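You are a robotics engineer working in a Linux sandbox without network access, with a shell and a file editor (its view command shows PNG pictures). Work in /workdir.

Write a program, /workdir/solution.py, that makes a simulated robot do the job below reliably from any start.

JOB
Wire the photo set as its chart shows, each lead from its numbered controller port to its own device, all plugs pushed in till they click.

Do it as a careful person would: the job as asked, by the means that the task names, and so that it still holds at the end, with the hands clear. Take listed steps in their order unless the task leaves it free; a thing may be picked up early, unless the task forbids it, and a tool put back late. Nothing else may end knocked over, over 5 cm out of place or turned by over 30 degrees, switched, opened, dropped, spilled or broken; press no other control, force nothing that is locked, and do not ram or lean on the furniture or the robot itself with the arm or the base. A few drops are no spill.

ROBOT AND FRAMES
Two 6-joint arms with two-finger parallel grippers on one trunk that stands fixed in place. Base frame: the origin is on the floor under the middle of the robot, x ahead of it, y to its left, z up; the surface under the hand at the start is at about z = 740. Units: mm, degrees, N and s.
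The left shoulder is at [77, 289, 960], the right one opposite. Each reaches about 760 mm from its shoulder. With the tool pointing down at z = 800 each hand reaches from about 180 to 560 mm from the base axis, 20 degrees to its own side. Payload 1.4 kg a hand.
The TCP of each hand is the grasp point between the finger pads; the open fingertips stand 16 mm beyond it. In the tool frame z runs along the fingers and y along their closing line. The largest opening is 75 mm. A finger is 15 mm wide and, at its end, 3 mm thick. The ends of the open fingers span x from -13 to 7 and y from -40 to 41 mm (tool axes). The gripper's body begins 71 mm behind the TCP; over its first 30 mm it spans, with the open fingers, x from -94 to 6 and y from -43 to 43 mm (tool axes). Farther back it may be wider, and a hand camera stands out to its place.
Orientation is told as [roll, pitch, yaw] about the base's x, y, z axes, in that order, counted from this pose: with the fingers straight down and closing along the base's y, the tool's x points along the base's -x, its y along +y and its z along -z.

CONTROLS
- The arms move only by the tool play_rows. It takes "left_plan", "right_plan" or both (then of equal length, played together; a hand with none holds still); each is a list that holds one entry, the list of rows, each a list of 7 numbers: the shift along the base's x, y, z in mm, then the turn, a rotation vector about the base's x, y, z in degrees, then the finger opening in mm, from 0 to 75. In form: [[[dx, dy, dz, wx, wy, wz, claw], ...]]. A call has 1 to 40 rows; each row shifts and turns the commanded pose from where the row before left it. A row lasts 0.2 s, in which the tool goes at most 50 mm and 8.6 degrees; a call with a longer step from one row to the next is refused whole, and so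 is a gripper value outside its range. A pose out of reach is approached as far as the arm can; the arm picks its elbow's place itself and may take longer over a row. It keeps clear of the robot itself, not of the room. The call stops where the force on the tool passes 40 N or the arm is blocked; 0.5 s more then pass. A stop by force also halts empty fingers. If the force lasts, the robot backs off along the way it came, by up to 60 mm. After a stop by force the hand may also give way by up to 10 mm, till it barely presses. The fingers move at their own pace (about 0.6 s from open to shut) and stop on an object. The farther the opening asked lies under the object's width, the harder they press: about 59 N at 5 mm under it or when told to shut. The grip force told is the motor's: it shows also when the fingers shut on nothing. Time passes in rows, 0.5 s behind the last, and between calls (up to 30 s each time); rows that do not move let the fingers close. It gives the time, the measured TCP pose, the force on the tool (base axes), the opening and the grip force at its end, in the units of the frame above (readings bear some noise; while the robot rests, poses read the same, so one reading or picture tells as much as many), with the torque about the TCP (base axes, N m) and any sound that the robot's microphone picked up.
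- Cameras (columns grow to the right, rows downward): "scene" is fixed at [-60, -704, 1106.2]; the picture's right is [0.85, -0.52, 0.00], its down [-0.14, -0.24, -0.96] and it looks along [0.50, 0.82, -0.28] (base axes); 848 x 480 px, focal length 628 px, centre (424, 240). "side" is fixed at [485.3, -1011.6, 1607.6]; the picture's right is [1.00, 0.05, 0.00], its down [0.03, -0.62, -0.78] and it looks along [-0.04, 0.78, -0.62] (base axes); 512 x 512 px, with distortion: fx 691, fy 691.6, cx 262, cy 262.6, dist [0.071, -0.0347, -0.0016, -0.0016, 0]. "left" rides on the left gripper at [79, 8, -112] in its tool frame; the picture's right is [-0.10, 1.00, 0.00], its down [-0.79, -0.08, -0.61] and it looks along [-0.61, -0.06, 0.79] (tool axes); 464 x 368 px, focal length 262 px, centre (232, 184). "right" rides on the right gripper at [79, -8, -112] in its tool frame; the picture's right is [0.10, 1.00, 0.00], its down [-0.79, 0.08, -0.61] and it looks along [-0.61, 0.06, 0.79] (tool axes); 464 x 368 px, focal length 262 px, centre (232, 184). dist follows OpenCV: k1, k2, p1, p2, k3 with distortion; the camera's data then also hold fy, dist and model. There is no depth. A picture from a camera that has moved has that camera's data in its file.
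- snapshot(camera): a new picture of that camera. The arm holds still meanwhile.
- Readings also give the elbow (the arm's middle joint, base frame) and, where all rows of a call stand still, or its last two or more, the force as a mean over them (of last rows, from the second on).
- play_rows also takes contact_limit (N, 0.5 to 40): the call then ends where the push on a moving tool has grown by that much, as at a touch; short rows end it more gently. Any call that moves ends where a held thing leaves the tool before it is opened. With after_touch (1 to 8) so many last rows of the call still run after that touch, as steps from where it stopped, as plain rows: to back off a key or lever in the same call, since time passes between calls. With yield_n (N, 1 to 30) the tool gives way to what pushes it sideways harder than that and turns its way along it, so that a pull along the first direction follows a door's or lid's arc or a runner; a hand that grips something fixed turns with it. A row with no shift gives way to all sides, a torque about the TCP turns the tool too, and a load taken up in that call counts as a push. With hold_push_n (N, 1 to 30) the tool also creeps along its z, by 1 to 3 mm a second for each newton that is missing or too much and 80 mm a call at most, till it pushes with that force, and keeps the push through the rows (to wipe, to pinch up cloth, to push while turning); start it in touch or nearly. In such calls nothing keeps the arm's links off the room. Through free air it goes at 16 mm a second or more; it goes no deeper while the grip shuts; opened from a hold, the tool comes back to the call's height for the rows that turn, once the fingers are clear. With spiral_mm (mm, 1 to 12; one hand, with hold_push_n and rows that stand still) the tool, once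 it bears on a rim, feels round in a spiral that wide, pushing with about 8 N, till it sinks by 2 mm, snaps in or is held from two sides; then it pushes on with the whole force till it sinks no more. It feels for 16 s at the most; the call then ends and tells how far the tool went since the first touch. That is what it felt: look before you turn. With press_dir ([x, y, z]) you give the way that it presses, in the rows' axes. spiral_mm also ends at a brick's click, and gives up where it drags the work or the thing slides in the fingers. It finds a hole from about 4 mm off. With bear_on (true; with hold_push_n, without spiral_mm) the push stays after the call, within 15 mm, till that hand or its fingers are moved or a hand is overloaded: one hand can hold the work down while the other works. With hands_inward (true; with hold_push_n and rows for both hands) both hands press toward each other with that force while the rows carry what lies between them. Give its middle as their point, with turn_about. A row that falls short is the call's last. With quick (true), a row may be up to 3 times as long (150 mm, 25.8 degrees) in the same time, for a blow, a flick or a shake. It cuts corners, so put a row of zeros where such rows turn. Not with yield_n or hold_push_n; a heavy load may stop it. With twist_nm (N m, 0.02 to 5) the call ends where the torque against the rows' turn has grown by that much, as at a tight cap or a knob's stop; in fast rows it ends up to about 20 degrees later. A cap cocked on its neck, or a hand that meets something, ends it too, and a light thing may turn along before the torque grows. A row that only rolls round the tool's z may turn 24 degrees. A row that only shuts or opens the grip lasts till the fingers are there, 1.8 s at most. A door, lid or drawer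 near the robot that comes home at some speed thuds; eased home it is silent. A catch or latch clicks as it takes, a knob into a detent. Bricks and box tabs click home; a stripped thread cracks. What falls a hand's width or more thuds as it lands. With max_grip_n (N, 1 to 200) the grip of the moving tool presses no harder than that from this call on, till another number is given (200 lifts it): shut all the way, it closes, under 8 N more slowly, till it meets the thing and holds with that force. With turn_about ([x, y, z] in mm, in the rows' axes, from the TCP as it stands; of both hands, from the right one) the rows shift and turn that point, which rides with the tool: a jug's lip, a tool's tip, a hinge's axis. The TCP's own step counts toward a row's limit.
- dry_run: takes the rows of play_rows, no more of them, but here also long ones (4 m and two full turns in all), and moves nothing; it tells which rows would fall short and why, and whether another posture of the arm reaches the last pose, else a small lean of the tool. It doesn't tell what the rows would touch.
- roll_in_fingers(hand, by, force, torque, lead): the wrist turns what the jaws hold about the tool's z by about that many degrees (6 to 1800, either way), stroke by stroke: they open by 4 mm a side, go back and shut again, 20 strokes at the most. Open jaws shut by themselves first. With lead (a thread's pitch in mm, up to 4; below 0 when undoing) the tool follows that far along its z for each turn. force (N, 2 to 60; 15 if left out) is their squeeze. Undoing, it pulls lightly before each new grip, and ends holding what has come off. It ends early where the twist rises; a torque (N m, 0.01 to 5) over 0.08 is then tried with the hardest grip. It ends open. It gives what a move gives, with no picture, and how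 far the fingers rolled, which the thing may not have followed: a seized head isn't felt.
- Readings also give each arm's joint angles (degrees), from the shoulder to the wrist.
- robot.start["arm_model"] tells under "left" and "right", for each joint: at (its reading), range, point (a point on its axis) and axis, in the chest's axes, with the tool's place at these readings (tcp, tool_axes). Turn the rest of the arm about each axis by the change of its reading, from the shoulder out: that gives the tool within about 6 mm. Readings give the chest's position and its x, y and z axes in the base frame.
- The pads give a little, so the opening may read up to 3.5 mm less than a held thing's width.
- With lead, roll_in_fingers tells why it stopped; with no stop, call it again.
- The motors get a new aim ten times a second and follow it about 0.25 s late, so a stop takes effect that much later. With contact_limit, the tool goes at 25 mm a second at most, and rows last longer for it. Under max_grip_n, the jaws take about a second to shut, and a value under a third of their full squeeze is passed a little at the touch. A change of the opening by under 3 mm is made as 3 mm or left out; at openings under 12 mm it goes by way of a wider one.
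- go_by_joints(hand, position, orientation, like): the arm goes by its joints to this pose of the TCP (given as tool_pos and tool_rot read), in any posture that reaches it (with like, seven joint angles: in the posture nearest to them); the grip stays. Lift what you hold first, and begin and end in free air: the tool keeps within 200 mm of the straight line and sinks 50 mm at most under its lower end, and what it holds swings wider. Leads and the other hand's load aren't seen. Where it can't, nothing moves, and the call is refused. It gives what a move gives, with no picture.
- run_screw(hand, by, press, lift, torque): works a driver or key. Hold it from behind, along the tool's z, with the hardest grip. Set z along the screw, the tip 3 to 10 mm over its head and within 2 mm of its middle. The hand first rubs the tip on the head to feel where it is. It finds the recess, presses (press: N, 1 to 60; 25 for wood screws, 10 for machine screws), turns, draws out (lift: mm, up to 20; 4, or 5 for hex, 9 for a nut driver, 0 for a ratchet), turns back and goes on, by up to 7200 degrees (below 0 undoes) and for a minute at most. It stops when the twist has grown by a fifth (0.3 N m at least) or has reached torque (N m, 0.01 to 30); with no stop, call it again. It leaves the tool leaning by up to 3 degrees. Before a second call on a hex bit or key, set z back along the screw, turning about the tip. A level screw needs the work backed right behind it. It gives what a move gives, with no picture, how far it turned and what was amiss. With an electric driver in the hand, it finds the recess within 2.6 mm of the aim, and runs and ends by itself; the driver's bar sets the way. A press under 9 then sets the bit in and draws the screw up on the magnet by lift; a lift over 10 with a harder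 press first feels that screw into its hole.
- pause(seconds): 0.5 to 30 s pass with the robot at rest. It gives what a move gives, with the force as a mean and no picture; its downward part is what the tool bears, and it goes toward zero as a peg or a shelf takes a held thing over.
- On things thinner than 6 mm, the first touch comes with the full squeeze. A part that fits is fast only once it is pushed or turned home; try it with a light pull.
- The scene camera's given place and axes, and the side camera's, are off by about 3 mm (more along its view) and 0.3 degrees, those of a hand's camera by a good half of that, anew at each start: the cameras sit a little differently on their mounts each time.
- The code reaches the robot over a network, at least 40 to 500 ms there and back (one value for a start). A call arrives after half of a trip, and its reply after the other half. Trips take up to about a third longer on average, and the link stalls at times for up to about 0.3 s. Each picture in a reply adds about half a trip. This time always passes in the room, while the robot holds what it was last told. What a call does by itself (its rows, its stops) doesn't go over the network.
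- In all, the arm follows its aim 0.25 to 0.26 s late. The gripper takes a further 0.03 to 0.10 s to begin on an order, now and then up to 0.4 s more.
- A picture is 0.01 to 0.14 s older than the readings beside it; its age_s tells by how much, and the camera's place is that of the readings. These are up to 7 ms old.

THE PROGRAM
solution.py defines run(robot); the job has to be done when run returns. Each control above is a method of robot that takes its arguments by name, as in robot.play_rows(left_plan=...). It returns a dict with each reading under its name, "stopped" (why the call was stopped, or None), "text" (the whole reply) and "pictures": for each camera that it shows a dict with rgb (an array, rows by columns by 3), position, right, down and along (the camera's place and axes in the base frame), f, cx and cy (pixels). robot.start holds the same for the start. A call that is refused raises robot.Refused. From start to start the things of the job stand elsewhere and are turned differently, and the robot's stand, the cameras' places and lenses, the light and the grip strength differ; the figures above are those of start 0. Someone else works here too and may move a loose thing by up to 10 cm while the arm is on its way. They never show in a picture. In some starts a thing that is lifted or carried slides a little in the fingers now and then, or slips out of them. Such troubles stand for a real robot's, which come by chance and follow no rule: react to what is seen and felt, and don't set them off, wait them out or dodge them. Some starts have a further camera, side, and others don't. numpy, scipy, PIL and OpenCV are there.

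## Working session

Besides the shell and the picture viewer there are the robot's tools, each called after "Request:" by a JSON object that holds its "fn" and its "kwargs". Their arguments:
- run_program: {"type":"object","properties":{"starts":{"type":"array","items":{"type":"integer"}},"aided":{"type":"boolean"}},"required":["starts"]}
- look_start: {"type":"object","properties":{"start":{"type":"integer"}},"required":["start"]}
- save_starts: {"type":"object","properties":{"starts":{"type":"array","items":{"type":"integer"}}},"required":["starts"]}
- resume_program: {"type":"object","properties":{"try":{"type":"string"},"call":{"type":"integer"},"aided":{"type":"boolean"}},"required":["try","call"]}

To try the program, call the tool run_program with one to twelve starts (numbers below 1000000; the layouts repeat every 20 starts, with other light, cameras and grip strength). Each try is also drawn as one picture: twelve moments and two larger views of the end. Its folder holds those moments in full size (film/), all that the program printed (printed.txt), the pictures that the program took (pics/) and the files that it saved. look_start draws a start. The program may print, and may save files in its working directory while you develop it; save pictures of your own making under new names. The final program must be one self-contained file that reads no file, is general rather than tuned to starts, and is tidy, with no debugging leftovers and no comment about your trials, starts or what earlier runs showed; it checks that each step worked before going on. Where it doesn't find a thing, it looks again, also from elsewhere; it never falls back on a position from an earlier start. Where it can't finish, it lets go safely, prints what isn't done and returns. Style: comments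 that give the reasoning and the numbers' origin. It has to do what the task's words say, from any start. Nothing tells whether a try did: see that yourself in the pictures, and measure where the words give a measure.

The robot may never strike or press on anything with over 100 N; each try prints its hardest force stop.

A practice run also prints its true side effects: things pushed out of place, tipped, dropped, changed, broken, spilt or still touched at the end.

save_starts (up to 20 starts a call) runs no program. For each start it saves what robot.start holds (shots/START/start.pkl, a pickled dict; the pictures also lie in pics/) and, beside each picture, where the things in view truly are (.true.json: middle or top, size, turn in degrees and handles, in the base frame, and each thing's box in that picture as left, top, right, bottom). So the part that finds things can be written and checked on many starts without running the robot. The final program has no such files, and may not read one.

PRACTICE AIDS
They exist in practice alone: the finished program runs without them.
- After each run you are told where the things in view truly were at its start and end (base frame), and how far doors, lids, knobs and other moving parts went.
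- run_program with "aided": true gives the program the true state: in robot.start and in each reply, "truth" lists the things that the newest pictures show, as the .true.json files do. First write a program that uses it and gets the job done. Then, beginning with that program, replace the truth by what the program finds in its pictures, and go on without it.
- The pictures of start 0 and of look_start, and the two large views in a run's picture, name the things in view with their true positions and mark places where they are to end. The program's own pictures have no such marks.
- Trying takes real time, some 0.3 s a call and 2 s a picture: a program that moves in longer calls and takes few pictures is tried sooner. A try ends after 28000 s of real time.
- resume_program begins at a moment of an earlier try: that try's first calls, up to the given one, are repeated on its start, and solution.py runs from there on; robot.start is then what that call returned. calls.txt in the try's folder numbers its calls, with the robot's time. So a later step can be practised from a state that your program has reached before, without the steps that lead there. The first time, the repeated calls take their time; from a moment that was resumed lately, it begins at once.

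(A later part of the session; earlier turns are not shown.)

Request:
{"fn": "run_program", "kwargs": {"starts": [109,111,114,105,106,113,117,118,119,103], "aided": true}}

```text
start 109: the program ran to its end; ended at 857 s after 434 calls; force stops 0; side effects: none; picture: runs/018_start109/film.png
truly, at the start (base frame, mm): yellow lead middle [422.0, 314.0, 743.0]; yellow plug middle [378.0, 229.0, 746.0], turned 165.0 degrees; yellow plug middle [419.0, 218.0, 746.0], turned 165.0 degrees; red lead middle [354.0, 243.0, 742.0]; red plug middle [308.0, 119.0, 746.0], turned 144.0 degrees; red plug middle [342.0, 95.0, 746.0], turned 144.0 degrees; blue lead middle [353.0, -213.0, 742.0]; blue plug middle [336.0, -69.0, 746.0], turned -1.0 degrees; blue plug middle [378.0, -70.0, 746.0], turned -1.0 degrees; green lead middle [461.0, 104.0, 742.0]; green plug middle [456.0, 232.0, 746.0], turned -7.0 degrees; green plug middle [497.0, 227.0, 746.0], turned -7.0 degrees; white lead middle [431.0, -285.0, 743.0]; white plug middle [413.0, -188.0, 746.0], turned -2.0 degrees; white plug middle [455.0, -190.0, 746.0], turned -2.0 degrees
truly, at the end (base frame, mm): yellow lead middle [437.0, 210.0, 757.0]; yellow plug middle [526.0, 150.0, 770.0], turned -90.0 degrees; yellow plug middle [527.0, 270.0, 771.0], turned -90.0 degrees; red lead middle [410.0, 255.0, 751.0]; red plug middle [527.0, 110.0, 771.0], turned -90.0 degrees; red plug middle [527.0, 415.0, 770.0], turned -90.0 degrees; blue lead middle [418.0, -103.0, 751.0]; blue plug middle [527.0, 70.0, 770.0], turned -90.0 degrees; blue plug middle [526.0, -284.0, 770.0], turned -94.0 degrees; green lead middle [500.0, -153.0, 771.0]; green plug middle [529.0, -186.0, 770.0],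 turned -88.0 degrees; green plug middle [529.0, 29.0, 770.0], turned 92.0 degrees; white lead middle [436.0, -61.0, 756.0]; white plug middle [529.0, -10.0, 770.0], turned -90.0 degrees; white plug middle [529.0, -90.0, 770.0], turned -90.0 degrees; chalk pack middle [435.0, -505.0, 749.0], turned 7.0 degrees
All five leads are home at both ends.

start 111: the program ran to its end; ended at 823 s after 469 calls; force stops 1, the hardest at 40 N; side effects: none; picture: runs/018_start111/film.png
truly, at the start (base frame, mm): yellow lead middle [494.0, 196.0, 743.0]; yellow plug middle [474.0, 102.0, 746.0], turned -179.0 degrees; yellow plug middle [516.0, 102.0, 746.0], turned -179.0 degrees; red lead middle [389.0, 190.0, 742.0]; red plug middle [325.0, 59.0, 746.0], turned 162.0 degrees; red plug middle [364.0, 46.0, 746.0], turned 162.0 degrees; blue lead middle [313.0, -420.0, 742.0]; blue plug middle [314.0, -275.0, 746.0], turned -8.0 degrees; blue plug middle [355.0, -281.0, 746.0], turned -8.0 degrees; green lead middle [506.0, -195.0, 742.0]; green plug middle [468.0, -72.0, 746.0], turned 8.0 degrees; green plug middle [510.0, -67.0, 746.0], turned 8.0 degrees; white lead middle [429.0, -450.0, 743.0]; white plug middle [392.0, -358.0, 746.0], turned 10.0 degrees; white plug middle [434.0, -351.0, 746.0], turned 10.0 degrees
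truly, at the end (base frame, mm): yellow lead middle [441.0, 9.0, 763.0]; yellow plug middle [527.0, 70.0, 770.0], turned 89.0 degrees; yellow plug middle [527.0, -50.0, 770.0], turned -91.0 degrees; red lead middle [407.0, 65.0, 750.0]; red plug middle [526.0, -89.0, 770.0], turned -93.0 degrees; red plug middle [527.0, 215.0, 770.0], turned -89.0 degrees; blue lead middle [419.0, -306.0, 753.0]; blue plug middle [527.0, -130.0, 770.0], turned -90.0 degrees; blue plug middle [526.0, -485.0, 770.0], turned -90.0 degrees; green lead middle [457.0, -259.0, 760.0]; green plug middle [529.0, -170.0, 770.0], turned -90.0 degrees; green plug middle [529.0, -385.0, 770.0], turned -90.0 degrees; white lead middle [437.0, -262.0, 757.0]; white plug middle [528.0, -210.0, 770.0], turned -90.0 degrees; white plug middle [529.0, -290.0, 770.0], turned -90.0 degrees; chalk pack middle [435.0, -705.0, 749.0], turned 7.0 degrees
All five leads are home at both ends.

start 114: the program ran to its end; ended at 604 s after 338 calls; force stops 0; side effects: none; picture: runs/018_start114/film.png
truly, at the start (base frame, mm): yellow lead middle [464.0, 286.0, 743.0]; yellow plug middle [408.0, 208.0, 746.0], turned 157.0 degrees; yellow plug middle [447.0, 191.0, 746.0], turned 157.0 degrees; red lead middle [282.0, 279.0, 741.0]; red plug middle [313.0, 137.0, 746.0], turned -159.0 degrees; red plug middle [352.0, 152.0, 746.0], turned -159.0 degrees; blue lead middle [303.0, -260.0, 742.0]; blue plug middle [334.0, -118.0, 746.0], turned -21.0 degrees; blue plug middle [373.0, -133.0, 746.0], turned -21.0 degrees; green lead middle [437.0, -56.0, 742.0]; green plug middle [399.0, 66.0, 746.0], turned 8.0 degrees; green plug middle [441.0, 72.0, 746.0], turned 8.0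 degrees; white lead middle [506.0, -318.0, 742.0]; white plug middle [458.0, -233.0, 746.0], turned 18.0 degrees; white plug middle [497.0, -220.0, 746.0], turned 18.0 degrees
truly, at the end (base frame, mm): yellow lead middle [437.0, 109.0, 757.0]; yellow plug middle [527.0, 50.0, 770.0], turned -90.0 degrees; yellow plug middle [527.0, 170.0, 770.0], turned -89.0 degrees; red lead middle [408.0, 163.0, 750.0]; red plug middle [527.0, 10.0, 770.0], turned -91.0 degrees; red plug middle [527.0, 315.0, 769.0], turned -88.0 degrees; blue lead middle [418.0, -206.0, 756.0]; blue plug middle [526.0, -30.0, 771.0], turned -90.0 degrees; blue plug middle [526.0, -385.0, 770.0], turned -91.0 degrees; green lead middle [415.0, -183.0, 752.0]; green plug middle [529.0, -70.0, 770.0], turned -89.0 degrees; green plug middle [529.0, -285.0, 770.0], turned -90.0 degrees; white lead middle [436.0, -156.0, 757.0]; white plug middle [529.0, -110.0, 770.0], turned -90.0 degrees; white plug middle [529.0, -190.0, 770.0], turned -90.0 degrees; chalk pack middle [435.0, -605.0, 749.0], turned 7.0 degrees
All five leads are home at both ends.

start 105: the program ran to its end; ended at 616 s after 347 calls; force stops 0; side effects: none; picture: runs/018_start105/film.png
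truly, at the start (base frame, mm): yellow lead middle [390.0, 337.0, 743.0]; yellow plug middle [395.0, 241.0, 746.0], turned -164.0 degrees; yellow plug middle [435.0, 253.0, 746.0], turned -164.0 degrees; red lead middle [255.0, 251.0, 742.0]; red plug middle [282.0, 108.0, 746.0], turned -161.0 degrees; red plug middle [321.0, 122.0, 746.0], turned -161.0 degrees; blue lead middle [286.0, -204.0, 742.0]; blue plug middle [274.0, -58.0, 746.0], turned 2.0 degrees; blue plug middle [308.0, -62.0, 746.0], turned -10.0 degrees; green lead middle [365.0, -101.0, 742.0]; green plug middle [386.0, 25.0, 746.0], turned -19.0 degrees; green plug middle [426.0, 12.0, 746.0], turned -19.0 degrees; white lead middle [460.0, -318.0, 742.0]; white plug middle [414.0, -236.0, 746.0], turned 25.0 degrees; white plug middle [452.0, -218.0, 746.0], turned 25.0 degrees
truly, at the end (base frame, mm): yellow lead middle [387.0, 160.0, 756.0]; yellow plug middle [477.0, 100.0, 770.0], turned -90.0 degrees; yellow plug middle [476.0, 220.0, 771.0], turned -89.0 degrees; red lead middle [357.0, 213.0, 751.0]; red plug middle [477.0, 60.0, 770.0], turned -90.0 degrees; red plug middle [477.0, 365.0, 770.0], turned -89.0 degrees; blue lead middle [368.0, -156.0, 755.0]; blue plug middle [477.0, 20.0, 770.0], turned -91.0 degrees; blue plug middle [475.0, -335.0, 770.0], turned -91.0 degrees; green lead middle [369.0, -125.0, 751.0]; green plug middle [479.0, -20.0, 770.0], turned -90.0 degrees; green plug middle [478.0, -235.0, 770.0], turned -90.0 degrees; white lead middle [385.0, -99.0, 756.0]; white plug middle [478.0, -60.0, 770.0], turned -90.0 degrees; white plug middle [479.0, -140.0, 770.0], turned -90.0 degrees; chalk pack middle [385.0, -555.0, 749.0], turned 7.0 degrees
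All five leads are home at both ends.

start 106: the program ran to its end; ended at 689 s after 391 calls; force stops 0; side effects: none; picture: runs/018_start106/film.png
truly, at the start (base frame, mm): yellow lead middle [423.0, 210.0, 743.0]; yellow plug middle [423.0, 114.0, 746.0], turned -167.0 degrees; yellow plug middle [464.0, 124.0, 746.0], turned -167.0 degrees; red lead middle [326.0, 140.0, 742.0]; red plug middle [318.0, -5.0, 746.0], turned -175.0 degrees; red plug middle [360.0, -1.0, 746.0], turned -175.0 degrees; blue lead middle [402.0, -349.0, 742.0]; blue plug middle [331.0, -222.0, 746.0], turned 21.0 degrees; blue plug middle [370.0, -207.0, 746.0], turned 21.0 degrees; green lead middle [421.0, -142.0, 742.0]; green plug middle [428.0, -15.0, 746.0], turned -11.0 degrees; green plug middle [469.0, -23.0, 746.0], turned -11.0 degrees; white lead middle [503.0, -282.0, 742.0]; white plug middle [442.0, -209.0, 746.0], turned 34.0 degrees; white plug middle [477.0, -185.0, 746.0], turned 34.0 degrees
truly, at the end (base frame, mm): yellow lead middle [438.0, 110.0, 756.0]; yellow plug middle [527.0, 50.0, 770.0], turned -91.0 degrees; yellow plug middle [527.0, 170.0, 770.0], turned -89.0 degrees; red lead middle [407.0, 164.0, 752.0]; red plug middle [527.0, 10.0, 770.0], turned -92.0 degrees; red plug middle [527.0, 315.0, 770.0], turned -89.0 degrees; blue lead middle [471.0, -220.0, 761.0]; blue plug middle [526.0, -385.0, 770.0], turned -90.0 degrees; blue plug middle [527.0, -30.0, 770.0], turned -90.0 degrees; green lead middle [420.0, -198.0, 751.0]; green plug middle [528.0, -70.0, 770.0], turned -90.0 degrees; green plug middle [528.0, -285.0, 770.0], turned -91.0 degrees; white lead middle [436.0, -161.0, 758.0]; white plug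 middle [529.0, -110.0, 770.0], turned -90.0 degrees; white plug middle [527.0, -190.0, 770.0], turned -90.0 degrees; chalk pack middle [435.0, -605.0, 749.0], turned 7.0 degrees
All five leads are home at both ends.

start 113: the program ran to its end; ended at 762 s after 426 calls; force stops 2, the hardest at 40 N; side effects: none; picture: runs/018_start113/film.png
truly, at the start (base frame, mm): yellow lead middle [458.0, 421.0, 742.0]; yellow plug middle [415.0, 337.0, 746.0], turned 163.0 degrees; yellow plug middle [456.0, 325.0, 746.0], turned 163.0 degrees; red lead middle [307.0, 205.0, 742.0]; red plug middle [259.0, 68.0, 746.0], turned 169.0 degrees; red plug middle [300.0, 60.0, 746.0], turned 169.0 degrees; blue lead middle [244.0, -234.0, 742.0]; blue plug middle [252.0, -89.0, 746.0], turned -11.0 degrees; blue plug middle [293.0, -97.0, 746.0], turned -11.0 degrees; green lead middle [457.0, 21.0, 742.0]; green plug middle [420.0, 143.0, 746.0], turned 8.0 degrees; green plug middle [461.0, 149.0, 746.0], turned 8.0 degrees; white lead middle [469.0, -314.0, 742.0]; white plug middle [423.0, -235.0, 746.0], turned 30.0 degrees; white plug middle [459.0, -214.0, 746.0], turned 30.0 degrees
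truly, at the end (base frame, mm): yellow lead middle [387.0, 206.0, 757.0]; yellow plug middle [477.0, 150.0, 770.0], turned -91.0 degrees; yellow plug middle [477.0, 270.0, 770.0], turned -90.0 degrees; red lead middle [358.0, 263.0, 751.0]; red plug middle [477.0, 110.0, 770.0], turned -90.0 degrees; red plug middle [477.0, 415.0, 770.0], turned -90.0 degrees; blue lead middle [369.0, -106.0, 753.0]; blue plug middle [477.0, 70.0, 770.0], turned -90.0 degrees; blue plug middle [476.0, -285.0, 770.0], turned -91.0 degrees; green lead middle [442.0, -52.0, 769.0]; green plug middle [479.0, 30.0, 770.0], turned 90.0 degrees; green plug middle [478.0, -185.0, 770.0], turned -90.0 degrees; white lead middle [387.0, -41.0, 755.0]; white plug middle [479.0, -10.0, 770.0], turned -90.0 degrees; white plug middle [479.0, -90.0, 770.0], turned -90.0 degrees; chalk pack middle [385.0, -505.0, 749.0], turned 7.0 degrees
All five leads are home at both ends.

start 117: the program ran to its end; ended at 1055 s after 613 calls; force stops 2, the hardest at 41 N; side effects: none; picture: runs/018_start117/film.png
truly, at the start (base frame, mm): yellow lead middle [510.0, 227.0, 742.0]; yellow plug middle [454.0, 155.0, 746.0], turned 146.0 degrees; yellow plug middle [489.0, 132.0, 746.0], turned 146.0 degrees; red lead middle [436.0, 73.0, 742.0]; red plug middle [435.0, -60.0, 746.0], turned 166.0 degrees; red plug middle [476.0, -71.0, 746.0], turned 166.0 degrees; blue lead middle [307.0, -353.0, 742.0]; blue plug middle [313.0, -208.0, 746.0], turned -10.0 degrees; blue plug middle [354.0, -215.0, 746.0], turned -10.0 degrees; green lead middle [393.0, -110.0, 742.0]; green plug middle [369.0, 18.0, 746.0], turned -10.0 degrees; green plug middle [410.0, 11.0, 746.0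], turned -10.0 degrees; white lead middle [499.0, -277.0, 743.0]; white plug middle [468.0, -184.0, 746.0], turned 6.0 degrees; white plug middle [510.0, -180.0, 746.0], turned 6.0 degrees
truly, at the end (base frame, mm): yellow lead middle [437.0, 107.0, 755.0]; yellow plug middle [526.0, 51.0, 770.0], turned -93.0 degrees; yellow plug middle [527.0, 170.0, 770.0], turned -89.0 degrees; red lead middle [425.0, 144.0, 758.0]; red plug middle [527.0, 10.0, 770.0], turned -90.0 degrees; red plug middle [527.0, 315.0, 770.0], turned 90.0 degrees; blue lead middle [436.0, -176.0, 756.0]; blue plug middle [526.0, -30.0, 770.0], turned -92.0 degrees; blue plug middle [525.0, -384.0, 770.0], turned -93.0 degrees; green lead middle [453.0, -205.0, 759.0]; green plug middle [529.0, -70.0, 770.0], turned -90.0 degrees; green plug middle [529.0, -285.0, 770.0], turned -90.0 degrees; white lead middle [435.0, -156.0, 755.0]; white plug middle [529.0, -110.0, 770.0], turned -90.0 degrees; white plug middle [528.0, -190.0, 770.0], turned -90.0 degrees; chalk pack middle [435.0, -605.0, 749.0], turned 7.0 degrees
All five leads are home at both ends.

start 118: the program ran to its end; ended at 1228 s after 768 calls; force stops 0; side effects: none; picture: runs/018_start118/film.png
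truly, at the start (base frame, mm): yellow lead middle [500.0, 117.0, 743.0]; yellow plug middle [431.0, 52.0, 746.0], turned 143.0 degrees; yellow plug middle [465.0, 27.0, 746.0], turned 143.0 degrees; red lead middle [387.0, 166.0, 742.0]; red plug middle [345.0, 27.0, 746.0], turned 171.0 degrees; red plug middle [387.0, 20.0, 746.0], turned 171.0 degrees; blue lead middle [341.0, -341.0, 742.0]; blue plug middle [315.0, -198.0, 746.0], turned 2.0 degrees; blue plug middle [357.0, -197.0, 746.0], turned 2.0 degrees; green lead middle [432.0, -202.0, 742.0]; green plug middle [424.0, -74.0, 746.0], turned -6.0 degrees; green plug middle [466.0, -78.0, 746.0], turned -6.0 degrees; white lead middle [494.0, -399.0, 743.0]; white plug middle [429.0, -326.0, 746.0], turned 29.0 degrees; white plug middle [466.0, -305.0, 746.0], turned 29.0 degrees
truly, at the end (base frame, mm): yellow lead middle [447.0, 31.0, 776.0]; yellow plug middle [526.0, -50.0, 770.0], turned -92.0 degrees; yellow plug middle [526.0, 69.0, 770.0], turned -88.0 degrees; red lead middle [405.0, 63.0, 749.0]; red plug middle [521.0, -91.0, 768.0], turned -89.0 degrees; red plug middle [527.0, 215.0, 770.0], turned -88.0 degrees; blue lead middle [419.0, -307.0, 755.0]; blue plug middle [527.0, -130.0, 770.0], turned -90.0 degrees; blue plug middle [527.0, -485.0, 770.0], turned -90.0 degrees; green lead middle [418.0, -279.0, 751.0]; green plug middle [529.0, -170.0, 770.0], turned -90.0 degrees; green plug middle [529.0, -385.0, 770.0], turned -90.0 degrees; white lead middle [446.0, -262.0, 756.0]; white plug middle [528.0, -290.0, 770.0], turned -90.0 degrees; white plug middle [528.0, -210.0, 770.0], turned -90.0 degrees; chalk pack middle [435.0, -705.0, 749.0], turned 7.0 degrees

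start 119: the program ran to its end; ended at 675 s after 353 calls; force stops 1, the hardest at 40 N; side effects: none; picture: runs/018_start119/film.png
truly, at the start (base frame, mm): yellow lead middle [414.0, 236.0, 743.0]; yellow plug middle [359.0, 157.0, 746.0], turned 157.0 degrees; yellow plug middle [397.0, 141.0, 746.0], turned 157.0 degrees; red lead middle [342.0, 211.0, 742.0]; red plug middle [279.0, 79.0, 746.0], turned 162.0 degrees; red plug middle [319.0, 67.0, 746.0], turned 162.0 degrees; blue lead middle [236.0, -288.0, 741.0]; blue plug middle [289.0, -153.0, 746.0], turned -30.0 degrees; blue plug middle [326.0, -174.0, 746.0], turned -30.0 degrees; green lead middle [462.0, -75.0, 742.0]; green plug middle [418.0, 38.0, 746.0], turned 26.0 degrees; green plug middle [456.0, 56.0, 746.0], turned 26.0 degrees; white lead middle [391.0, -385.0, 743.0]; white plug middle [361.0, -291.0, 746.0], turned 6.0 degrees; white plug middle [403.0, -287.0, 746.0], turned 6.0 degrees
truly, at the end (base frame, mm): yellow lead middle [387.0, 59.0, 756.0]; yellow plug middle [477.0, 0.0, 770.0], turned -91.0 degrees; yellow plug middle [477.0, 120.0, 770.0], turned -90.0 degrees; red lead middle [409.0, 146.0, 752.0]; red plug middle [477.0, 265.0, 770.0], turned -89.0 degrees; red plug middle [477.0, -40.0, 770.0], turned -92.0 degrees; blue lead middle [368.0, -258.0, 752.0]; blue plug middle [476.0, -80.0, 769.0], turned -90.0 degrees; blue plug middle [476.0, -435.0, 770.0], turned -91.0 degrees; green lead middle [368.0, -223.0, 750.0]; green plug middle [478.0, -120.0, 770.0], turned -90.0 degrees; green plug middle [479.0, -335.0, 770.0], turned -90.0 degrees; white lead middle [385.0, -205.0, 756.0]; white plug middle [479.0, -160.0,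 770.0], turned -90.0 degrees; white plug middle [479.0, -240.0, 770.0], turned -90.0 degrees; chalk pack middle [385.0, -655.0, 749.0], turned 7.0 degrees
All five leads are home at both ends.

start 103: the program ran to its end; ended at 866 s after 393 calls; force stops 0; side effects: none; picture: runs/018_start103/film.png
truly, at the start (base frame, mm): yellow lead middle [408.0, 350.0, 743.0]; yellow plug middle [387.0, 256.0, 746.0], turned -180.0 degrees; yellow plug middle [429.0, 256.0, 746.0], turned -180.0 degrees; red lead middle [339.0, 310.0, 742.0]; red plug middle [311.0, 167.0, 746.0], turned 177.0 degrees; red plug middle [353.0, 165.0, 746.0], turned 177.0 degrees; blue lead middle [442.0, -164.0, 743.0]; blue plug middle [383.0, -32.0, 746.0], turned 12.0 degrees; blue plug middle [427.0, -19.0, 746.0], turned 15.0 degrees; green lead middle [443.0, 0.0, 742.0]; green plug middle [466.0, 127.0, 746.0], turned -19.0 degrees; green plug middle [506.0, 113.0, 746.0], turned -19.0 degrees; white lead middle [511.0, -295.0, 743.0]; white plug middle [462.0, -222.0, 746.0], turned 39.0 degrees; white plug middle [495.0, -196.0, 746.0], turned 39.0 degrees
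truly, at the end (base frame, mm): yellow lead middle [438.0, 210.0, 755.0]; yellow plug middle [527.0, 150.0, 770.0], turned -90.0 degrees; yellow plug middle [527.0, 270.0, 770.0], turned -89.0 degrees; red lead middle [407.0, 263.0, 751.0]; red plug middle [527.0, 110.0, 770.0], turned -89.0 degrees; red plug middle [526.0, 415.0, 769.0], turned -89.0 degrees; blue lead middle [431.0, -105.0, 758.0]; blue plug middle [527.0, 70.0, 770.0], turned -90.0 degrees; blue plug middle [526.0, -285.0, 770.0], turned -91.0 degrees; green lead middle [486.0, -26.0, 770.0]; green plug middle [529.0, 30.0, 770.0], turned -90.0 degrees; green plug middle [529.0, -185.0, 770.0], turned -91.0 degrees; white lead middle [440.0, -66.0, 756.0]; white plug middle [529.0, -10.0, 770.0], turned -90.0 degrees; white plug middle [529.0, -90.0, 770.0], turned -90.0 degrees; chalk pack middle [435.0, -505.0, 749.0], turned 7.0 degrees
All five leads are home at both ends.
```

```bash
cd /workdir; mkdir -p old/src_018; cp src/*.py old/src_018/; python summ.py runs/018*/out.txt | cut -c1-260; cat sh.sh
```

```text
runs/018_start103/out.txt 
R: f2 c RL@27 G10.2 f2 c G11.0T~2p~2p~2p16 =w-p5:T@71 | f1 c G10.2T~2p~5p16 =w-tr:T@105 | f2 c G11.0T~9p20 =g-ca:T@141 | f1 c G10.4T~2p~2p~3p20 =g-p4:T@179 | f2 c^-10 G11.0T~3p20 =b-mt:T@209 | f1 c G10.4T~2p~2p~2p16 =b-p3:T@244 |
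L: f2 c G10.6T~2p16 =y-p1:T@286 | f1 c^5 G10.6T~3p16 =y-te:T@314 | f2 c G10.4T~1p20 =r-bt:T@342 | f1 c G10.4T~2p16 =r-p2:T@369 | (-1.5,0.9) (1.0,0.87) (1.0,0.51) (-0.0,0.9) (0.5,0.77) (0.5,0.79) (-0.5,0.82) (2.0,0.67) (0.5,0.95) (-0.5,0.84)
runs/018_start105/out.txt 
R: f2 c G10.5T~1p20 =w-p5:T@52 | f1 c G11.0T~5p16 =w-tr:T@82 | f2 c G11.0T~7p16 =g-ca:T@114 | f1 c G11.0T~2p~3p12 =g-p4:T@144 | f2 c G11.1T~1p16 =b-mt:T@170 | f1 c G11.0T~2p~3p16 =b-p3:T@203 |
L: f2 c G11.0T~2p16 =y-p1:T@245 | f2 c^5 G11.0T~3p20 =y-te:T@275 | f2 c G11.0T~1p12 =r-bt:T@299 | f1 c G11.0T~1p12 =r-p2:T@323 | (-1.0,0.78) (1.0,0.9) (1.5,0.6) (1.5,0.95) (-1.0,0.79) (0.5,0.75) (-0.5,0.81) (1.5,0.71) (0.5,0.91) (-1.5,0.85)
runs/018_start106/out.txt 
R: f2 c G10.2T~1p20 =w-p5:T@52 | f1 c G10.6T~7p12 =w-tr:T@82 | f2 c G10.6T~7p20 =g-ca:T@116 | f1 c G10.6T~6p20 =g-p4:T@149 | f2 c G0.0 f1 c^5 G0.0 f2 c G0.0 f2 c G10.6T~2p~1p16 =b-p3:T@209 | f1 c G11.2T~2p12 =b-mt:T@234 |
L: f2 c G10.6T~2p12 =y-p1:T@274 | f1 c G10.6T~1p~2p26 =y-te:T@310 | f2 c G10.6T~5p20 =r-bt:T@342 | f1 c G11.2T~2p12 =r-p2:T@367 | (-1.5,0.84) (-0.5,0.8) (3.0,0.59) (1.0,0.56) (1.5,0.82) (-0.0,0.79) (-0.5,0.85) (2.0,0.7) (-0.0,0.94) (-1.0,0.86)
runs/018_start109/out.txt 
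R: f2 c G11.0T~2p~2p~2p20 =w-p5:T@61 | f2 c G10.8T~7p20 =w-tr:T@95 | f2 c G10.8T~9p16 =g-ca:T@129 | f1 c G10.8T~4p~3p16 =g-p4:T@164 | f2 c G10.8T~1p~17T~1p20 =b-mt:T@219 | f1 c G10.5T~2p~2p~5T~2p~2p~2p20 =b-p3:T@277 |
L: f2 c G10.5T~2p20 =y-p1:T@321 | f1 c^5 G10.8T~3p20 =y-te:T@351 | f2 c G11.0T~1p23 =r-bt:T@381 | f1 c G11.0T~2p20 =r-p2:T@410 | (-0.5,0.8) (1.0,0.88) (2.0,0.55) (1.0,0.94) (0.5,0.92) (-0.0,0.77) (-0.5,0.8) (2.0,0.67) (-0.0,0.92) (-2.0,0.81)
runs/018_start111/out.txt 
R: f2 c G11.0T~1p20 =w-p5:T@52 | f1 c G10.6T~5p20 =w-tr:T@84 | f2 c G10.3T~5p12 =g-ca:T@112 | f1 c G11.0T~1p20 =g-p4:T@140 | f2 c G11.0T~2p20 =b-mt:T@169 | f1 c G11.0T~1p16 =b-p3:T@195 | Ft
L: f2 LOOSE@212  c G10.4T~1p^^^p^^^p^^^p^^^p^^^p^^^p^^^ STOP@281p G0.0 =y-p1:F@295 | f1 c^5 G10.4T~1p16 =y-p1:T@320 | f1 f2 f3 f2 f2 G10.3p HUNG@343 T~2p16 =y-p1:T@359 | f1 f1 c G10.6T~3p16 =y-te:T@389 | f2 c G10.4T~1p20 =r-bt:T@417 | f1 c G10.4T~1p16 =r-p2:T@
runs/018_start113/out.txt 
R: f2 c RL@29 G10.2 f2 c G10.9T~2p~3p16 =w-p5:T@70 | f1 c G10.9T~1p20 =w-tr:T@98 | f2 c G10.2T~7pppp G10.3pppp =g-ca:T@166 | f1 c G10.9T~2p~3p12 =g-p4:T@196 | f2 c STOP@205 G10.7T~1p^^p16 =b-mt:T@227 | f1 c G10.9T~2p~2p12 =b-p3:T@257 |
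L: f2 c G10.2T~4p16 =y-p1:T@301 | f1 c^5 G10.5T~5p~2p^p20 =y-te:T@339 | f2 c G10.7T~1pp^^p26 =r-bt:T@375 | f1 c STOP@384 G10.9T~2p16 =r-p2:T@402 | (-1.5,0.84) (0.5,0.88) (0.5,0.59) (2.0,0.68) (0.5,0.79) (0.5,0.77) (-1.0,0.81) (2.0,0.7) (-0.0,0.94) (-1.5,0.84)
runs/018_start114/out.txt 
R: f2 c G10.5T~1p16 =w-p5:T@48 | f1 c^5 G11.1T~1p16 =w-tr:T@74 | f2 c G11.1T~7p12 =g-ca:T@104 | f1 c G11.1T~1p20 =g-p4:T@132 | f2 c G10.5T~1p20 =b-mt:T@160 | f1 c G11.1T~1p12 =b-p3:T@184 |
L: f2 c G10.5T~2p16 =y-p1:T@226 | f1 c^5 G10.5T~1p^^^p20 =y-te:T@260 | f2 c G10.8T~1p20 =r-bt:T@288 | f1 c G10.5T~1p16 =r-p2:T@314 | (-1.0,0.82) (0.5,0.91) (1.5,0.65) (0.5,0.66) (0.5,0.89) (1.0,0.79) (-1.0,0.82) (1.5,0.69) (-0.0,0.95) (-2.0,0.82)
runs/018_start117/out.txt 
R: f2 c G10.6T~1p12 =w-p5:T@42 | f1 c G10.6T~7p16 =w-tr:T@74 | f2 c G10.6T~7p16 =g-ca:T@106 | f1 c G10.6T~1p20 =g-p4:T@134 | f2 c G10.6T~2p~2p~2p16 =b-p3:T@169 | f1 c G5.6 f2 c G10.2 =b-mt:F@197 | f2 c G10.6T~1p16 =b-mt:T@223 |
L: f2 c G10.6T~2p12 =y-p1:T@263 | f1 c G10.6T~5p16 =y-te:T@293 | f2 c G10.2 STOP@305 Ft =r-bt:F@311 | f3 c! f2 c! f2 c! f1 f1 f1 c! G10.9 STOP@339 Ft =r-bt:F@345 | f2 c! f2 c G10.6 STOP@361 Ft =r-bt:F@367 | f2 c!^-15 f1 c! f1 c! f1 f1 f0 f1 f0 f1 f1 f1 f1 f1 (
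runs/018_start118/out.txt 
R: f2 c c RL@31 G11.0 f2 c G11.0T~2p~5p12 =w-p5:T@72 | f2 c G11.0T~5p23 =w-tr:T@106 | f2 c G11.0T~7p16 =g-ca:T@138 | f1 c G11.0T~9p16 =g-p4:T@172 | f2 c G11.0T~2p12 =b-mt:T@197 | f1 c G11.0T~2p~5p16 =b-p3:T@231 | Ft
L: f2 c G11.0T~1p16 =y-p1:T@269 | f1 c^5 G11.0T~3p20 =y-te:T@299 | f2 c G11.0 =r-bt:F@316 | f2 c G11.0T~1p12 =r-bt:T@341 | f1 c G11.2T~1pppp G11.2pppp =r-p2:T@388 | (-0.5,0.91) (-0.0,0.89) (1.5,0.71) (2.0,0.7) (-0.0,0.79) (-0.5,0.79) (7.0,0.9) (7.0,0.94) G11.0
runs/018_start119/out.txt 
R: f2 c G10.7T~1p12 =w-p5:T@48 | f1 c G10.5T~5p16 =w-tr:T@78 | f2 c G10.3T~5p16 =g-ca:T@108 | f1 c G10.9T~1p12 =g-p4:T@132 | f2 c G10.9T~2p16 =b-mt:T@160 | f1 c STOP@168 G10.5T~1p20 =b-p3:T@189 |
L: f2 c G10.7T~2p12 =y-p1:T@229 | f1 c^5 G11.1T~3p^^^p23 =y-te:T@267 | f2 c G10.7T~1p^^^p20 =r-bt:T@302 | f1 c G10.7T~2p16 =r-p2:T@329 | (1.0,0.83) (1.0,0.91) (1.0,0.56) (0.5,0.58) (1.0,0.87) (1.5,0.81) (-0.0,0.79) (2.0,0.71) (0.5,0.95) (-1.5,0.86)
#!/bin/bash
# sh.sh run_start from to [width]
awk -F'[/ ]' -v a=$2 -v b=$3 '$2>=a && $2<=b' /workdir/runs/$1/out.txt | tr -s ' ' | sed 's/array//g; s/stopped in row//; s/\[ /[/g; s/ \]/]/g; s/\.0\b//g; s/\.\([] ,]\)/\1/g; s/^[0-9]*\///' | cut -c1-${4:-150}
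```

```bash
cd /workdir; grep -nE "RESULT|SEATED|RELOCATE|HUNG|STOPPED|LOOSE|REFUSED|FAILED" runs/018_start118/out.txt | cut -c1-200
```

```text
28:61/31 RELOCATE white [ -72.9 -176.5    5.8  111.7    0.     0. ] [-143.3 -206.3    5.8   31.7    0.     0. ]
73:138/72 RESULT white port 5 True
109:212/106 RESULT white timer True
147:274/138 RESULT green camera True
189:339/172 RESULT green port 4 True
216:385/197 RESULT blue main light True
255:451/231 RESULT blue port 3 True
259:461/237   travel left [-110  100  130  -70    0    0] 2 -inf miss [-117.    59.1   65.3   70.1    0.6    2.9] FAILED
290:528/269 RESULT yellow port 1 True
321:586/299 RESULT yellow turntable True
337:618/316 RESULT red back light False
362:661/341 RESULT red back light True
408:718/388 RESULT red port 2 True
412:728/392 SEATED blue main light -0.5 0.91 [ -13. -355.   30.    0.    0.]
415:730/394 SEATED green camera -0.0 0.89 [ -13. -255.   30.    0.    0.]
418:732/396 SEATED white timer 1.5 0.71 [ -14. -160.   30.    0.   -1.]
421:734/398 SEATED white port 5 2.0 0.7 [-14. -80.  30.   0.   0.]
424:736/400 SEATED green port 4 -0.0 0.79 [-13. -40.  30.   0.   0.]
427:738/402 SEATED blue port 3 -0.5 0.79 [-13.   0.  30.   0.   0.]
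431:747/405 SEATED red port 2 7.0 0.9 [-19.  39.  27.   1.   7.]
434:749/407 SEATED red port 2 7.0 0.94 [-19.  39.  27.   1.   7.]
451:775/427 SEATED yellow port 1 1.0 0.61 [-14.  80.  30.  -2.   0.]
454:777/429 SEATED yellow turntable 0.5 0.92 [-14. 199.  30.   2.  -1.]
457:780/431 SEATED red back light -1.5 0.9 [-13. 345.  30.   1.   0.]
461:788/434 SEATED blue main light -0.5 0.91 [ -13. -355.   30.    0.    0.]
464:790/436 SEATED green camera -0.0 0.86 [ -13. -255.   30.    0.    0.]
467:793/438 SEATED white timer 1.5 0.66 [ -14. -160.   30.    0.   -1.]
470:795/440 SEATED white port 5 2.0 0.67 [-14. -80.  30.   0.   0.]
473:797/442 SEATED green port 4 -0.0 0.82 [-13. -40.  30.   0.   0.]
476:799/444 SEATED blue port 3 -0.5 0.77 [-13.   0.  30.   0.   0.]
480:807/447 SEATED red port 2 8.0 0.89 [-20.  41.  27.  -3.   8.]
483:809/449 SEATED red port 2 7.5 0.94 [-20.  41.  27.  -3.   8.]
502:838/470 SEATED yellow port 1 -0.5 0.77 [-14.  80.  30.  -2.   0.]
505:840/472 SEATED yellow turntable 0.5 0.94 [-14. 199.  30.   2.  -1.]
508:842/474 SEATED red back light -2.0 0.9 [-13. 345.  30.   1.   0.]
542:881/504 RESULT red port 2 False
589:933/543 RESULT red port 2 False
640:991/593 RESULT red port 2 True
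644:1001/597 SEATED blue main light -0.5 0.9 [ -13. -355.   30.    0.    0.]
647:1004/599 SEATED green camera -0.5 0.87 [ -13. -255.   30.    0.    0.]
650:1006/601 SEATED white timer 1.5 0.73 [ -14. -160.   30.    0.   -1.]
653:1008/603 SEATED white port 5 2.0 0.65 [-14. -80.  30.   0.   0.]
656:1010/605 SEATED green port 4 -1.0 0.78 [-13. -40.  30.   0.   0.]
659:1012/607 SEATED blue port 3 -1.0 0.78 [-13.   0.  30.   0.   0.]
663:1020/610 SEATED red port 2 7.0 0.91 [-19.  39.  28.   1.   6.]
666:1022/612 SEATED red port 2 7.0 0.94 [-19.  39.  28.   1.   6.]
683:1048/632 SEATED yellow port 1 1.5 0.64 [-14.  80.  30.  -2.   0.]
686:1050/634 SEATED yellow turntable 0.5 0.94 [-14. 199.  30.   2.  -1.]
689:1053/636 SEATED red back light -1.5 0.9 [-13. 345.  30.   1.   1.]
693:1061/639 SEATED blue main light -1.0 0.92 [ -13. -355.   30.    0.    0.]
696:1063/641 SEATED green camera -0.5 0.88 [ -13. -255.   30.    0.    0.]
699:1066/643 SEATED white timer 1.5 0.73 [ -14. -160.   30.    0.   -1.]
702:1068/645 SEATED white port 5 2.0 0.59 [-14. -80.  30.   0.   0.]
705:1070/647 SEATED green port 4 0.5 0.82 [-13. -40.  30.   0.   0.]
708:1072/649 SEATED blue port 3 -1.0 0.79 [-13.   0.  30.   0.   0.]
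712:1080/652 SEATED red port 2 7.5 0.9 [-20.  39.  27.   1.   7.]
715:1082/654 SEATED red port 2 7.5 0.93 [-20.  39.  27.   1.   7.]
734:1111/675 SEATED yellow port 1 -1.0 0.74 [-14.  80.  30.  -2.   0.]
737:1113/677 SEATED yellow turntable 0.5 0.94 [-14. 199.  30.   2.  -1.]
740:1115/679 SEATED red back light -1.5 0.89 [-13. 345.  30.   1.   1.]
783:1163/716 RESULT red port 2 False
834:1222/766 RESULT red port 2 True
```

```bash
cd /workdir; ./sh.sh 018_start118 341 450 190
```

```text
341 move [-40.3 326.3 54.4 -0.2 33.4 39.2] miss [2.1 -1 1.5 0 -0.2 0.2] 
341 RESULT red back light True
343 travel left [-173.1 177.2 125 -80 0 0] 0 27.73 miss [-2.2 -1 1.4 -0.5 -0.6 0.2] 
344 #87 look 88 109 rings 1 shift [0 -0.1 0.2 0 0 0]
344 found red [([-194, 161], -83, 0.87, ([-194, 160, 6, -82, 0]))]
345 travel left [-194.4 160.6 40.8 -82.8 0 35] 0 54 miss [-1.8 5.6 -2.8 -0 -0.1 -0.7] 
346 #88 look 88 132 rings 0 shift [-0.2 -0.3 0.1 -0.2 0.1 0]
346 close red [-194.6 161.9 5.8] -83.5 0 0.79 [-194 160 6 -82 0]
347 move [-194.6 161.9 13.8 -83.5 0 35] miss [0.2 0.6 -1.4 0.3 -0.3 0.1] 
348 move [-194.6 161.9 4.8 -83.5 0 35] miss [-0.3 1.3 2.3 0.1 -0.4 -0.2] 
350 GRIP 11.2 52.9 [-192.6 163.4 6.6 -83.3 0.3 34.8]
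351 move [-192.6 163.4 61.6 -83.3 0.3 34.8] miss [6.4 -4 4.7 0.1 1.1 0.8] 
352 #89 look 145 182 rings 0 shift [0.7 0.9 -0.2 0.4 -0 -0.1]
352 held red 1.5 34.77 1 1 [-4.7 1.3 3.6 2 0 35]
353 travel left [-57 36 56.5 0 0 34.8] 0 30 miss [-0.9 2.5 -0.6 -0.2 0.1 -0.4] 
354 #90 look 122 177 rings 1 shift [0.3 0.4 0.5 0.1 0 0.1]
354 held red 1.5 34.77 1 1 [-4.9 0.8 4.2 0.7 0 34.3]
355 move [-40 36.4 41.5 -0 0 34.8] miss [-4.3 0.3 -2.2 -0.2 0.3 -0.7] 
356 move [-27 36.4 40.5 -0 0 34.8] miss [-0.5 -1.4 1.9 -0.2 0.1 0.1] 
357 move [-21 36.4 40.5 -0 0 34.8] miss [-6 -0.5 2.4 -0.5 0.2 -0.8] 
357 TOUCH port 2 0 [-5 -4.3 14.1]
358 move [-26 36.4 13.5 -0 0 34.8] miss [0.8 2.3 14.9 0.5 0.4 0.5] 
358 SWEEP -3.6 [-3.2 -1.2 0.1]
359 PUSH 7 [-3.2 -1.2 0.1] [0.5 0.4 0.5] [-3.7, -1.5, 7.7] 11 [6 0 -1 0 2]
360 PUSH 12 [-3.2 -1.2 0.1] [0.5 0.4 0.5] [-3.7, -1.5, 7.7] 11 [6 0 -1 0 2]
361 PUSH 16 [-3.2 -1.2 0.1] [0.5 0.4 0.5] [-3.7, -1.5, 7.7] 11 [6 0 -1 0 2]
362 PUSH 20 [-3.2 -1.2 0.1] [0.5 0.4 0.5] [-3.7, -1.5, 7.7] 11 [6 0 -1 0 2]
363 PUSH 23 [-3.2 -1.2 0.1] [0.5 0.4 0.5] [-3.7, -1.5, 7.7] 11 [6 0 -1 0 2]
364 PUSH 26 [-3.2 -1.2 0.1] [0.5 0.4 0.5] [-3.7, -1.5, 7.7] 11 [6 0 -1 0 2]
365 PUSH 28 [-3.2 -1.2 0.1] [0.5 0.4 0.5] [-3.7, -1.5, 7.7] 11 [6 0 -1 0 2]
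366 PUSH 30 [-3.2 -1.2 0.1] [0.5 0.4 0.5] [-3.7, -1.5, 7.7] 11 [6 0 -1 0 2]
367 move [-50.2 38.7 28.4 0.5 0.4 35.3] miss [24.4 -1.2 1.4 2 -2.2 3.6] 
370 move [-54.2 38.3 54.3 2.2 -0.4 37.7] miss [3.3 -0.8 -1.2 0 -0.3 0.1] 
372 travel left [-39.1 40 54.7 0 0 35] 0 23.09 miss [4.5 -5.6 10.5 -0 -1.3 1] 
373 #99 look 135 172 rings 0 shift [0.7 0.8 0.7 0.2 0 0.1]
374 move [-24.7 40 34.2 -0 0 35] miss [-1.5 -0.2 2.8 -0.3 0.1 -0.3] 
375 move [-19 40 26 -0 0 35] miss [-1.2 -4.1 2.5 -0.2 -0.1 -0] 
377 GRIP 11.2 53.9 [-20.5 37.6 27.7 -0.3 0.1 34.8]
378 PUSH 12 [1.5 -2.5 1.6] [-0.3 0.1 -0.2] [-9.8, 9.3, 2.2] 11.2 [6 -1 -2 1 5]
379 PUSH 16 [1.5 -2.5 1.6] [-0.3 0.1 -0.2] [-9.8, 9.3, 2.2] 11.2 [6 -1 -2 1 5]
380 PUSH 20 [1.5 -2.5 1.6] [-0.3 0.1 -0.2] [-9.8, 9.3, 2.2] 11.2 [6 -1 -2 1 5]
381 PUSH 23 [1.5 -2.5 1.6] [-0.3 0.1 -0.2] [-9.8, 9.3, 2.2] 11.2 [6 0 -2 0 5]
382 PUSH 26 [1.5 -2.5 1.6] [-0.3 0.1 -0.2] [-9.8, 9.3, 2.2] 11.2 [6 0 -2 0 5]
383 PUSH 28 [1.5 -2.5 1.6] [-0.3 0.1 -0.2] [-9.8, 9.3, 2.2] 11.2 [6 0 -2 0 5]
384 PUSH 30 [1.5 -2.5 1.6] [-0.3 0.1 -0.2] [-9.8, 9.3, 2.2] 11.2 [6 0 -2 0 5]
385 move [-45.5 37.6 27.7 -0.3 0.1 34.8] miss [22.1 0.7 0.1 1.6 -1.8 3.3] 
388 move [-52.2 36.5 52.8 0.8 -0.8 37.2] miss [0.4 1.7 -1.9 0.1 -0.1 0.1] 
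388 RESULT red port 2 True
390 travel left [-263.6 578.8 190.1 0 0 10] 0 29.3 miss [-0.7 -1.6 -4.7 0.4 -0.8 -0.4] 
391 travel right [-85 -365 125 80 0 0] 0 24.7 miss [-2.3 -1.2 4.6 -0.3 0 -0.3] 
392 #107 look 89 134 rings 0 shift [-0.1 -0.1 -0.4 -0.1 0 0.1]
392 SEATED blue main light -0.5 0.91 [-13 -355 30 0 0]
393 travel right [-85 -265 125 80 0 0] 0 31.22 miss [1.7 2 -2.2 0.2 0.1 0.6] 
394 #108 look 103 147 rings 0 shift [-0.4 0.2 -0.2 0.1 0.1 0]
394 SEATED green camera -0 0.89 [-13 -255 30 0 0]
395 travel right [-85 -170 125 80 0 0] 0 54 miss [-2.4 2.1 2.3 0.4 0.2 -0.2] 
396 #109 look 97 135 rings 0 shift [0.1 -0.1 -0.3 -0 -0 0]
396 SEATED white timer 1.5 0.71 [-14 -160 30 0 -1]
397 travel right [-85 -90 125 80 0 0] 0 54 miss [-1.5 3.3 3.4 0.2 0.1 0.6] 
398 #110 look 88 107 rings 0 shift [0.2 0.3 0.1 0 -0 0.1]
398 SEATED white port 5 2 0.7 [-14 -80 30 0 0]
399 travel right [-85 -50 125 80 0 0] 0 54 miss [-0.8 0.8 3 -0 0 -0.1] 
400 #111 look 84 111 rings 0 shift [0.1 0.5 0.1 0.1 -0 0.1]
400 SEATED green port 4 -0 0.79 [-13 -40 30 0 0]
401 travel right [-85 -10 125 80 0 0] 0 54 miss [-2.3 -0 2.5 -0.2 0.2 0.6] 
402 #112 look 66 89 rings 0 shift [-0.3 0.7 -0 0.1 0.1 0.1]
402 SEATED blue port 3 -0.5 0.79 [-13 0 30 0 0]
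403 travel right [-262.1 -321.1 189.4 0 0 10] 0 54 miss [-0.1 0.3 4.2 0.1 -0.1 0.7] 
404 travel left [-85 122 125 -80 0 24] 0 54 miss [-1 -2.3 3.7 -0.1 0.1 -0] 
405 #113 look 94 125 rings 0 shift [0.1 0 0.2 0.1 -0 0.1]
405 SEATED red port 2 7 0.9 [-19 39 27 1 7]
406 travel left [-85 87 125 -80 0 24] 0 54 miss [-1.8 -1.1 0.6 -0.1 -0.1 -0.3] 
407 #114 look 99 124 rings 0 shift [-0.9 -0.5 0.2 -0.1 -0.1 0.1]
407 SEATED red port 2 7 0.94 [-19 39 27 1 7]
408 travel left [-39.1 40 54.7 0 0 35] 0 14.44 miss [-1.2 1.4 0.7 -0.2 -0.2 0] 
409 #115 look 122 166 rings 0 shift [0.1 0.3 0.2 0 0 0]
410 move [-24.7 40 34.2 -0 0 35] miss [-3.3 -0.7 0.4 -0.4 0.3 -0.2] 
411 move [-19 40 26 -0 0 35] miss [-2.9 -0.5 3.9 -0.4 0.1 -0.4] 
413 GRIP 11 53.1 [-20.9 38 29.2 -0.5 -0.1 34.7]
414 PUSH 12 [1.1 -2.2 3.1] [-0.5 -0.1 -0.3] [-4, 2.7, 3.1] 11 [6 0 -3 0 7]
415 PUSH 16 [1.1 -2.2 3.1] [-0.5 -0.1 -0.3] [-4, 2.7, 3.1] 11 [6 0 -3 0 7]
416 PUSH 20 [1.1 -2.2 3.1] [-0.5 -0.1 -0.3] [-4, 2.7, 3.1] 11 [6 0 -3 0 7]
417 PUSH 23 [1.1 -2.2 3.1] [-0.5 -0.1 -0.3] [-4, 2.7, 3.1] 11 [6 0 -3 0 7]
418 PUSH 26 [1.1 -2.2 3.1] [-0.5 -0.1 -0.3] [-4, 2.7, 3.1] 11 [6 0 -3 0 7]
419 PUSH 28 [1.1 -2.2 3.1] [-0.5 -0.1 -0.3] [-4, 2.7, 3.1] 11 [6 0 -3 0 7]
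420 PUSH 30 [1.1 -2.2 3.1] [-0.5 -0.1 -0.3] [-4, 2.7, 3.1] 11 [6 0 -3 0 7]
421 move [-45.9 38 29.2 -0.5 -0.1 34.7] miss [22.9 0 0.3 1.6 -2.1 3.5] 
424 move [-50.6 38.8 54.1 0.8 -1.5 37.2] miss [3 -0.7 0.9 0.2 -0.4 0.4] 
426 travel left [-85 126 125 -80 0 12] 0 23.76 miss [0.9 1.6 -0.7 0.1 0.4 -0.6] 
427 #123 look 83 113 rings 0 shift [-1.7 -0.3 -0.4 -0 -0.3 -0]
427 SEATED yellow port 1 1 0.61 [-14 80 30 -2 0]
428 travel left [-85 210 125 -80 0 0] 0 54 miss [-0.7 3.5 -1 -0.2 0.1 -0.3] 
429 #124 look 61 74 rings 0 shift [-0 -0.4 -0.5 -0.1 -0 0]
429 SEATED yellow turntable 0.5 0.92 [-14 199 30 2 -1]
430 travel left [-85 355 125 -80 0 0] 0 25.29 miss [4.3 -1 -0.1 0.3 0.5 0.5] 
431 #125 look 96 118 rings 0 shift [-0.4 0.9 -0.2 0.2 -0.2 0]
431 SEATED red back light -1.5 0.9 [-13 345 30 1 0]
432 travel left [-264.1 579.2 190.5 0 0 10] 0 25.83 miss [0.8 -2.2 4.8 0.1 0.1 0.8] 
433 travel right [-85 -365 125 80 0 0] 0 24.7 miss [-1.1 -2.7 -0.5 -0.4 0.1 -0.1] 
434 #126 look 92 135 rings 0 shift [0.1 -0.2 -0.3 -0.1 -0 0.1]
434 SEATED blue main light -0.5 0.91 [-13 -355 30 0 0]
435 travel right [-85 -265 125 80 0 0] 0 30.32 miss [4 4 -2.4 0.4 0.1 0.4] 
436 #127 look 105 147 rings 0 shift [-0.4 0.3 -0.2 0.1 0.1 0]
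436 SEATED green camera -0 0.86 [-13 -255 30 0 0]
437 travel right [-85 -170 125 80 0 0] 0 54 miss [-1 -2.2 0.9 0.2 0.3 0.1] 
438 #128 look 86 133 rings 0 shift [0.1 -0.2 -0.2 -0 -0 -0]
438 SEATED white timer 1.5 0.66 [-14 -160 30 0 -1]
439 travel right [-85 -90 125 80 0 0] 0 54 miss [-1.1 3.3 1.2 0.2 0.3 0.4] 
440 #129 look 89 107 rings 0 shift [0.1 0.5 0 0.1 0 0.1]
440 SEATED white port 5 2 0.67 [-14 -80 30 0 0]
441 travel right [-85 -50 125 80 0 0] 0 54 miss [0.7 -0.5 0 -0.1 -0.1 0.2] 
442 #130 look 83 112 rings 0 shift [0.1 0.2 0.3 0.1 -0 0]
442 SEATED green port 4 -0 0.82 [-13 -40 30 0 0]
443 travel right [-85 -10 125 80 0 0] 0 54 miss [-0.1 -1.9 0.8 -0.1 0.1 0.1] 
444 #131 look 67 88 rings 0 shift [-0.1 0.3 -0 0.1 0 0]
444 SEATED blue port 3 -0.5 0.77 [-13 0 30 0 0]
445 travel right [-262.1 -321.1 189.7 0 0 10] 0 54 miss [-1.5 1.9 5.5 -0.2 -0.1 0.7] 
446 travel left [-85 122 125 -80 0 24] 0 54 miss [-0.9 0.2 -2 -0.1 -0.1 -0.2] 
447 #132 look 99 119 rings 0 shift [0.1 -0.2 0.2 0.1 -0 0.1]
447 SEATED red port 2 8 0.89 [-20 41 27 -3 8]
448 travel left [-85 87 125 -80 0 24] 0 54 miss [-1.6 -0.2 -1.3 -0.2 -0.1 -0.3] 
449 #133 look 102 123 rings 0 shift [-0.6 -0.5 0.2 -0.1 -0.1 0.1]
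449 SEATED red port 2 7.5 0.94 [-20 41 27 -3 8]
450 travel left [-39.1 40 54.7 0 0 35] 0 14.44 miss [1.3 0.6 0.3 -0.1 -0.1 -0] 
```

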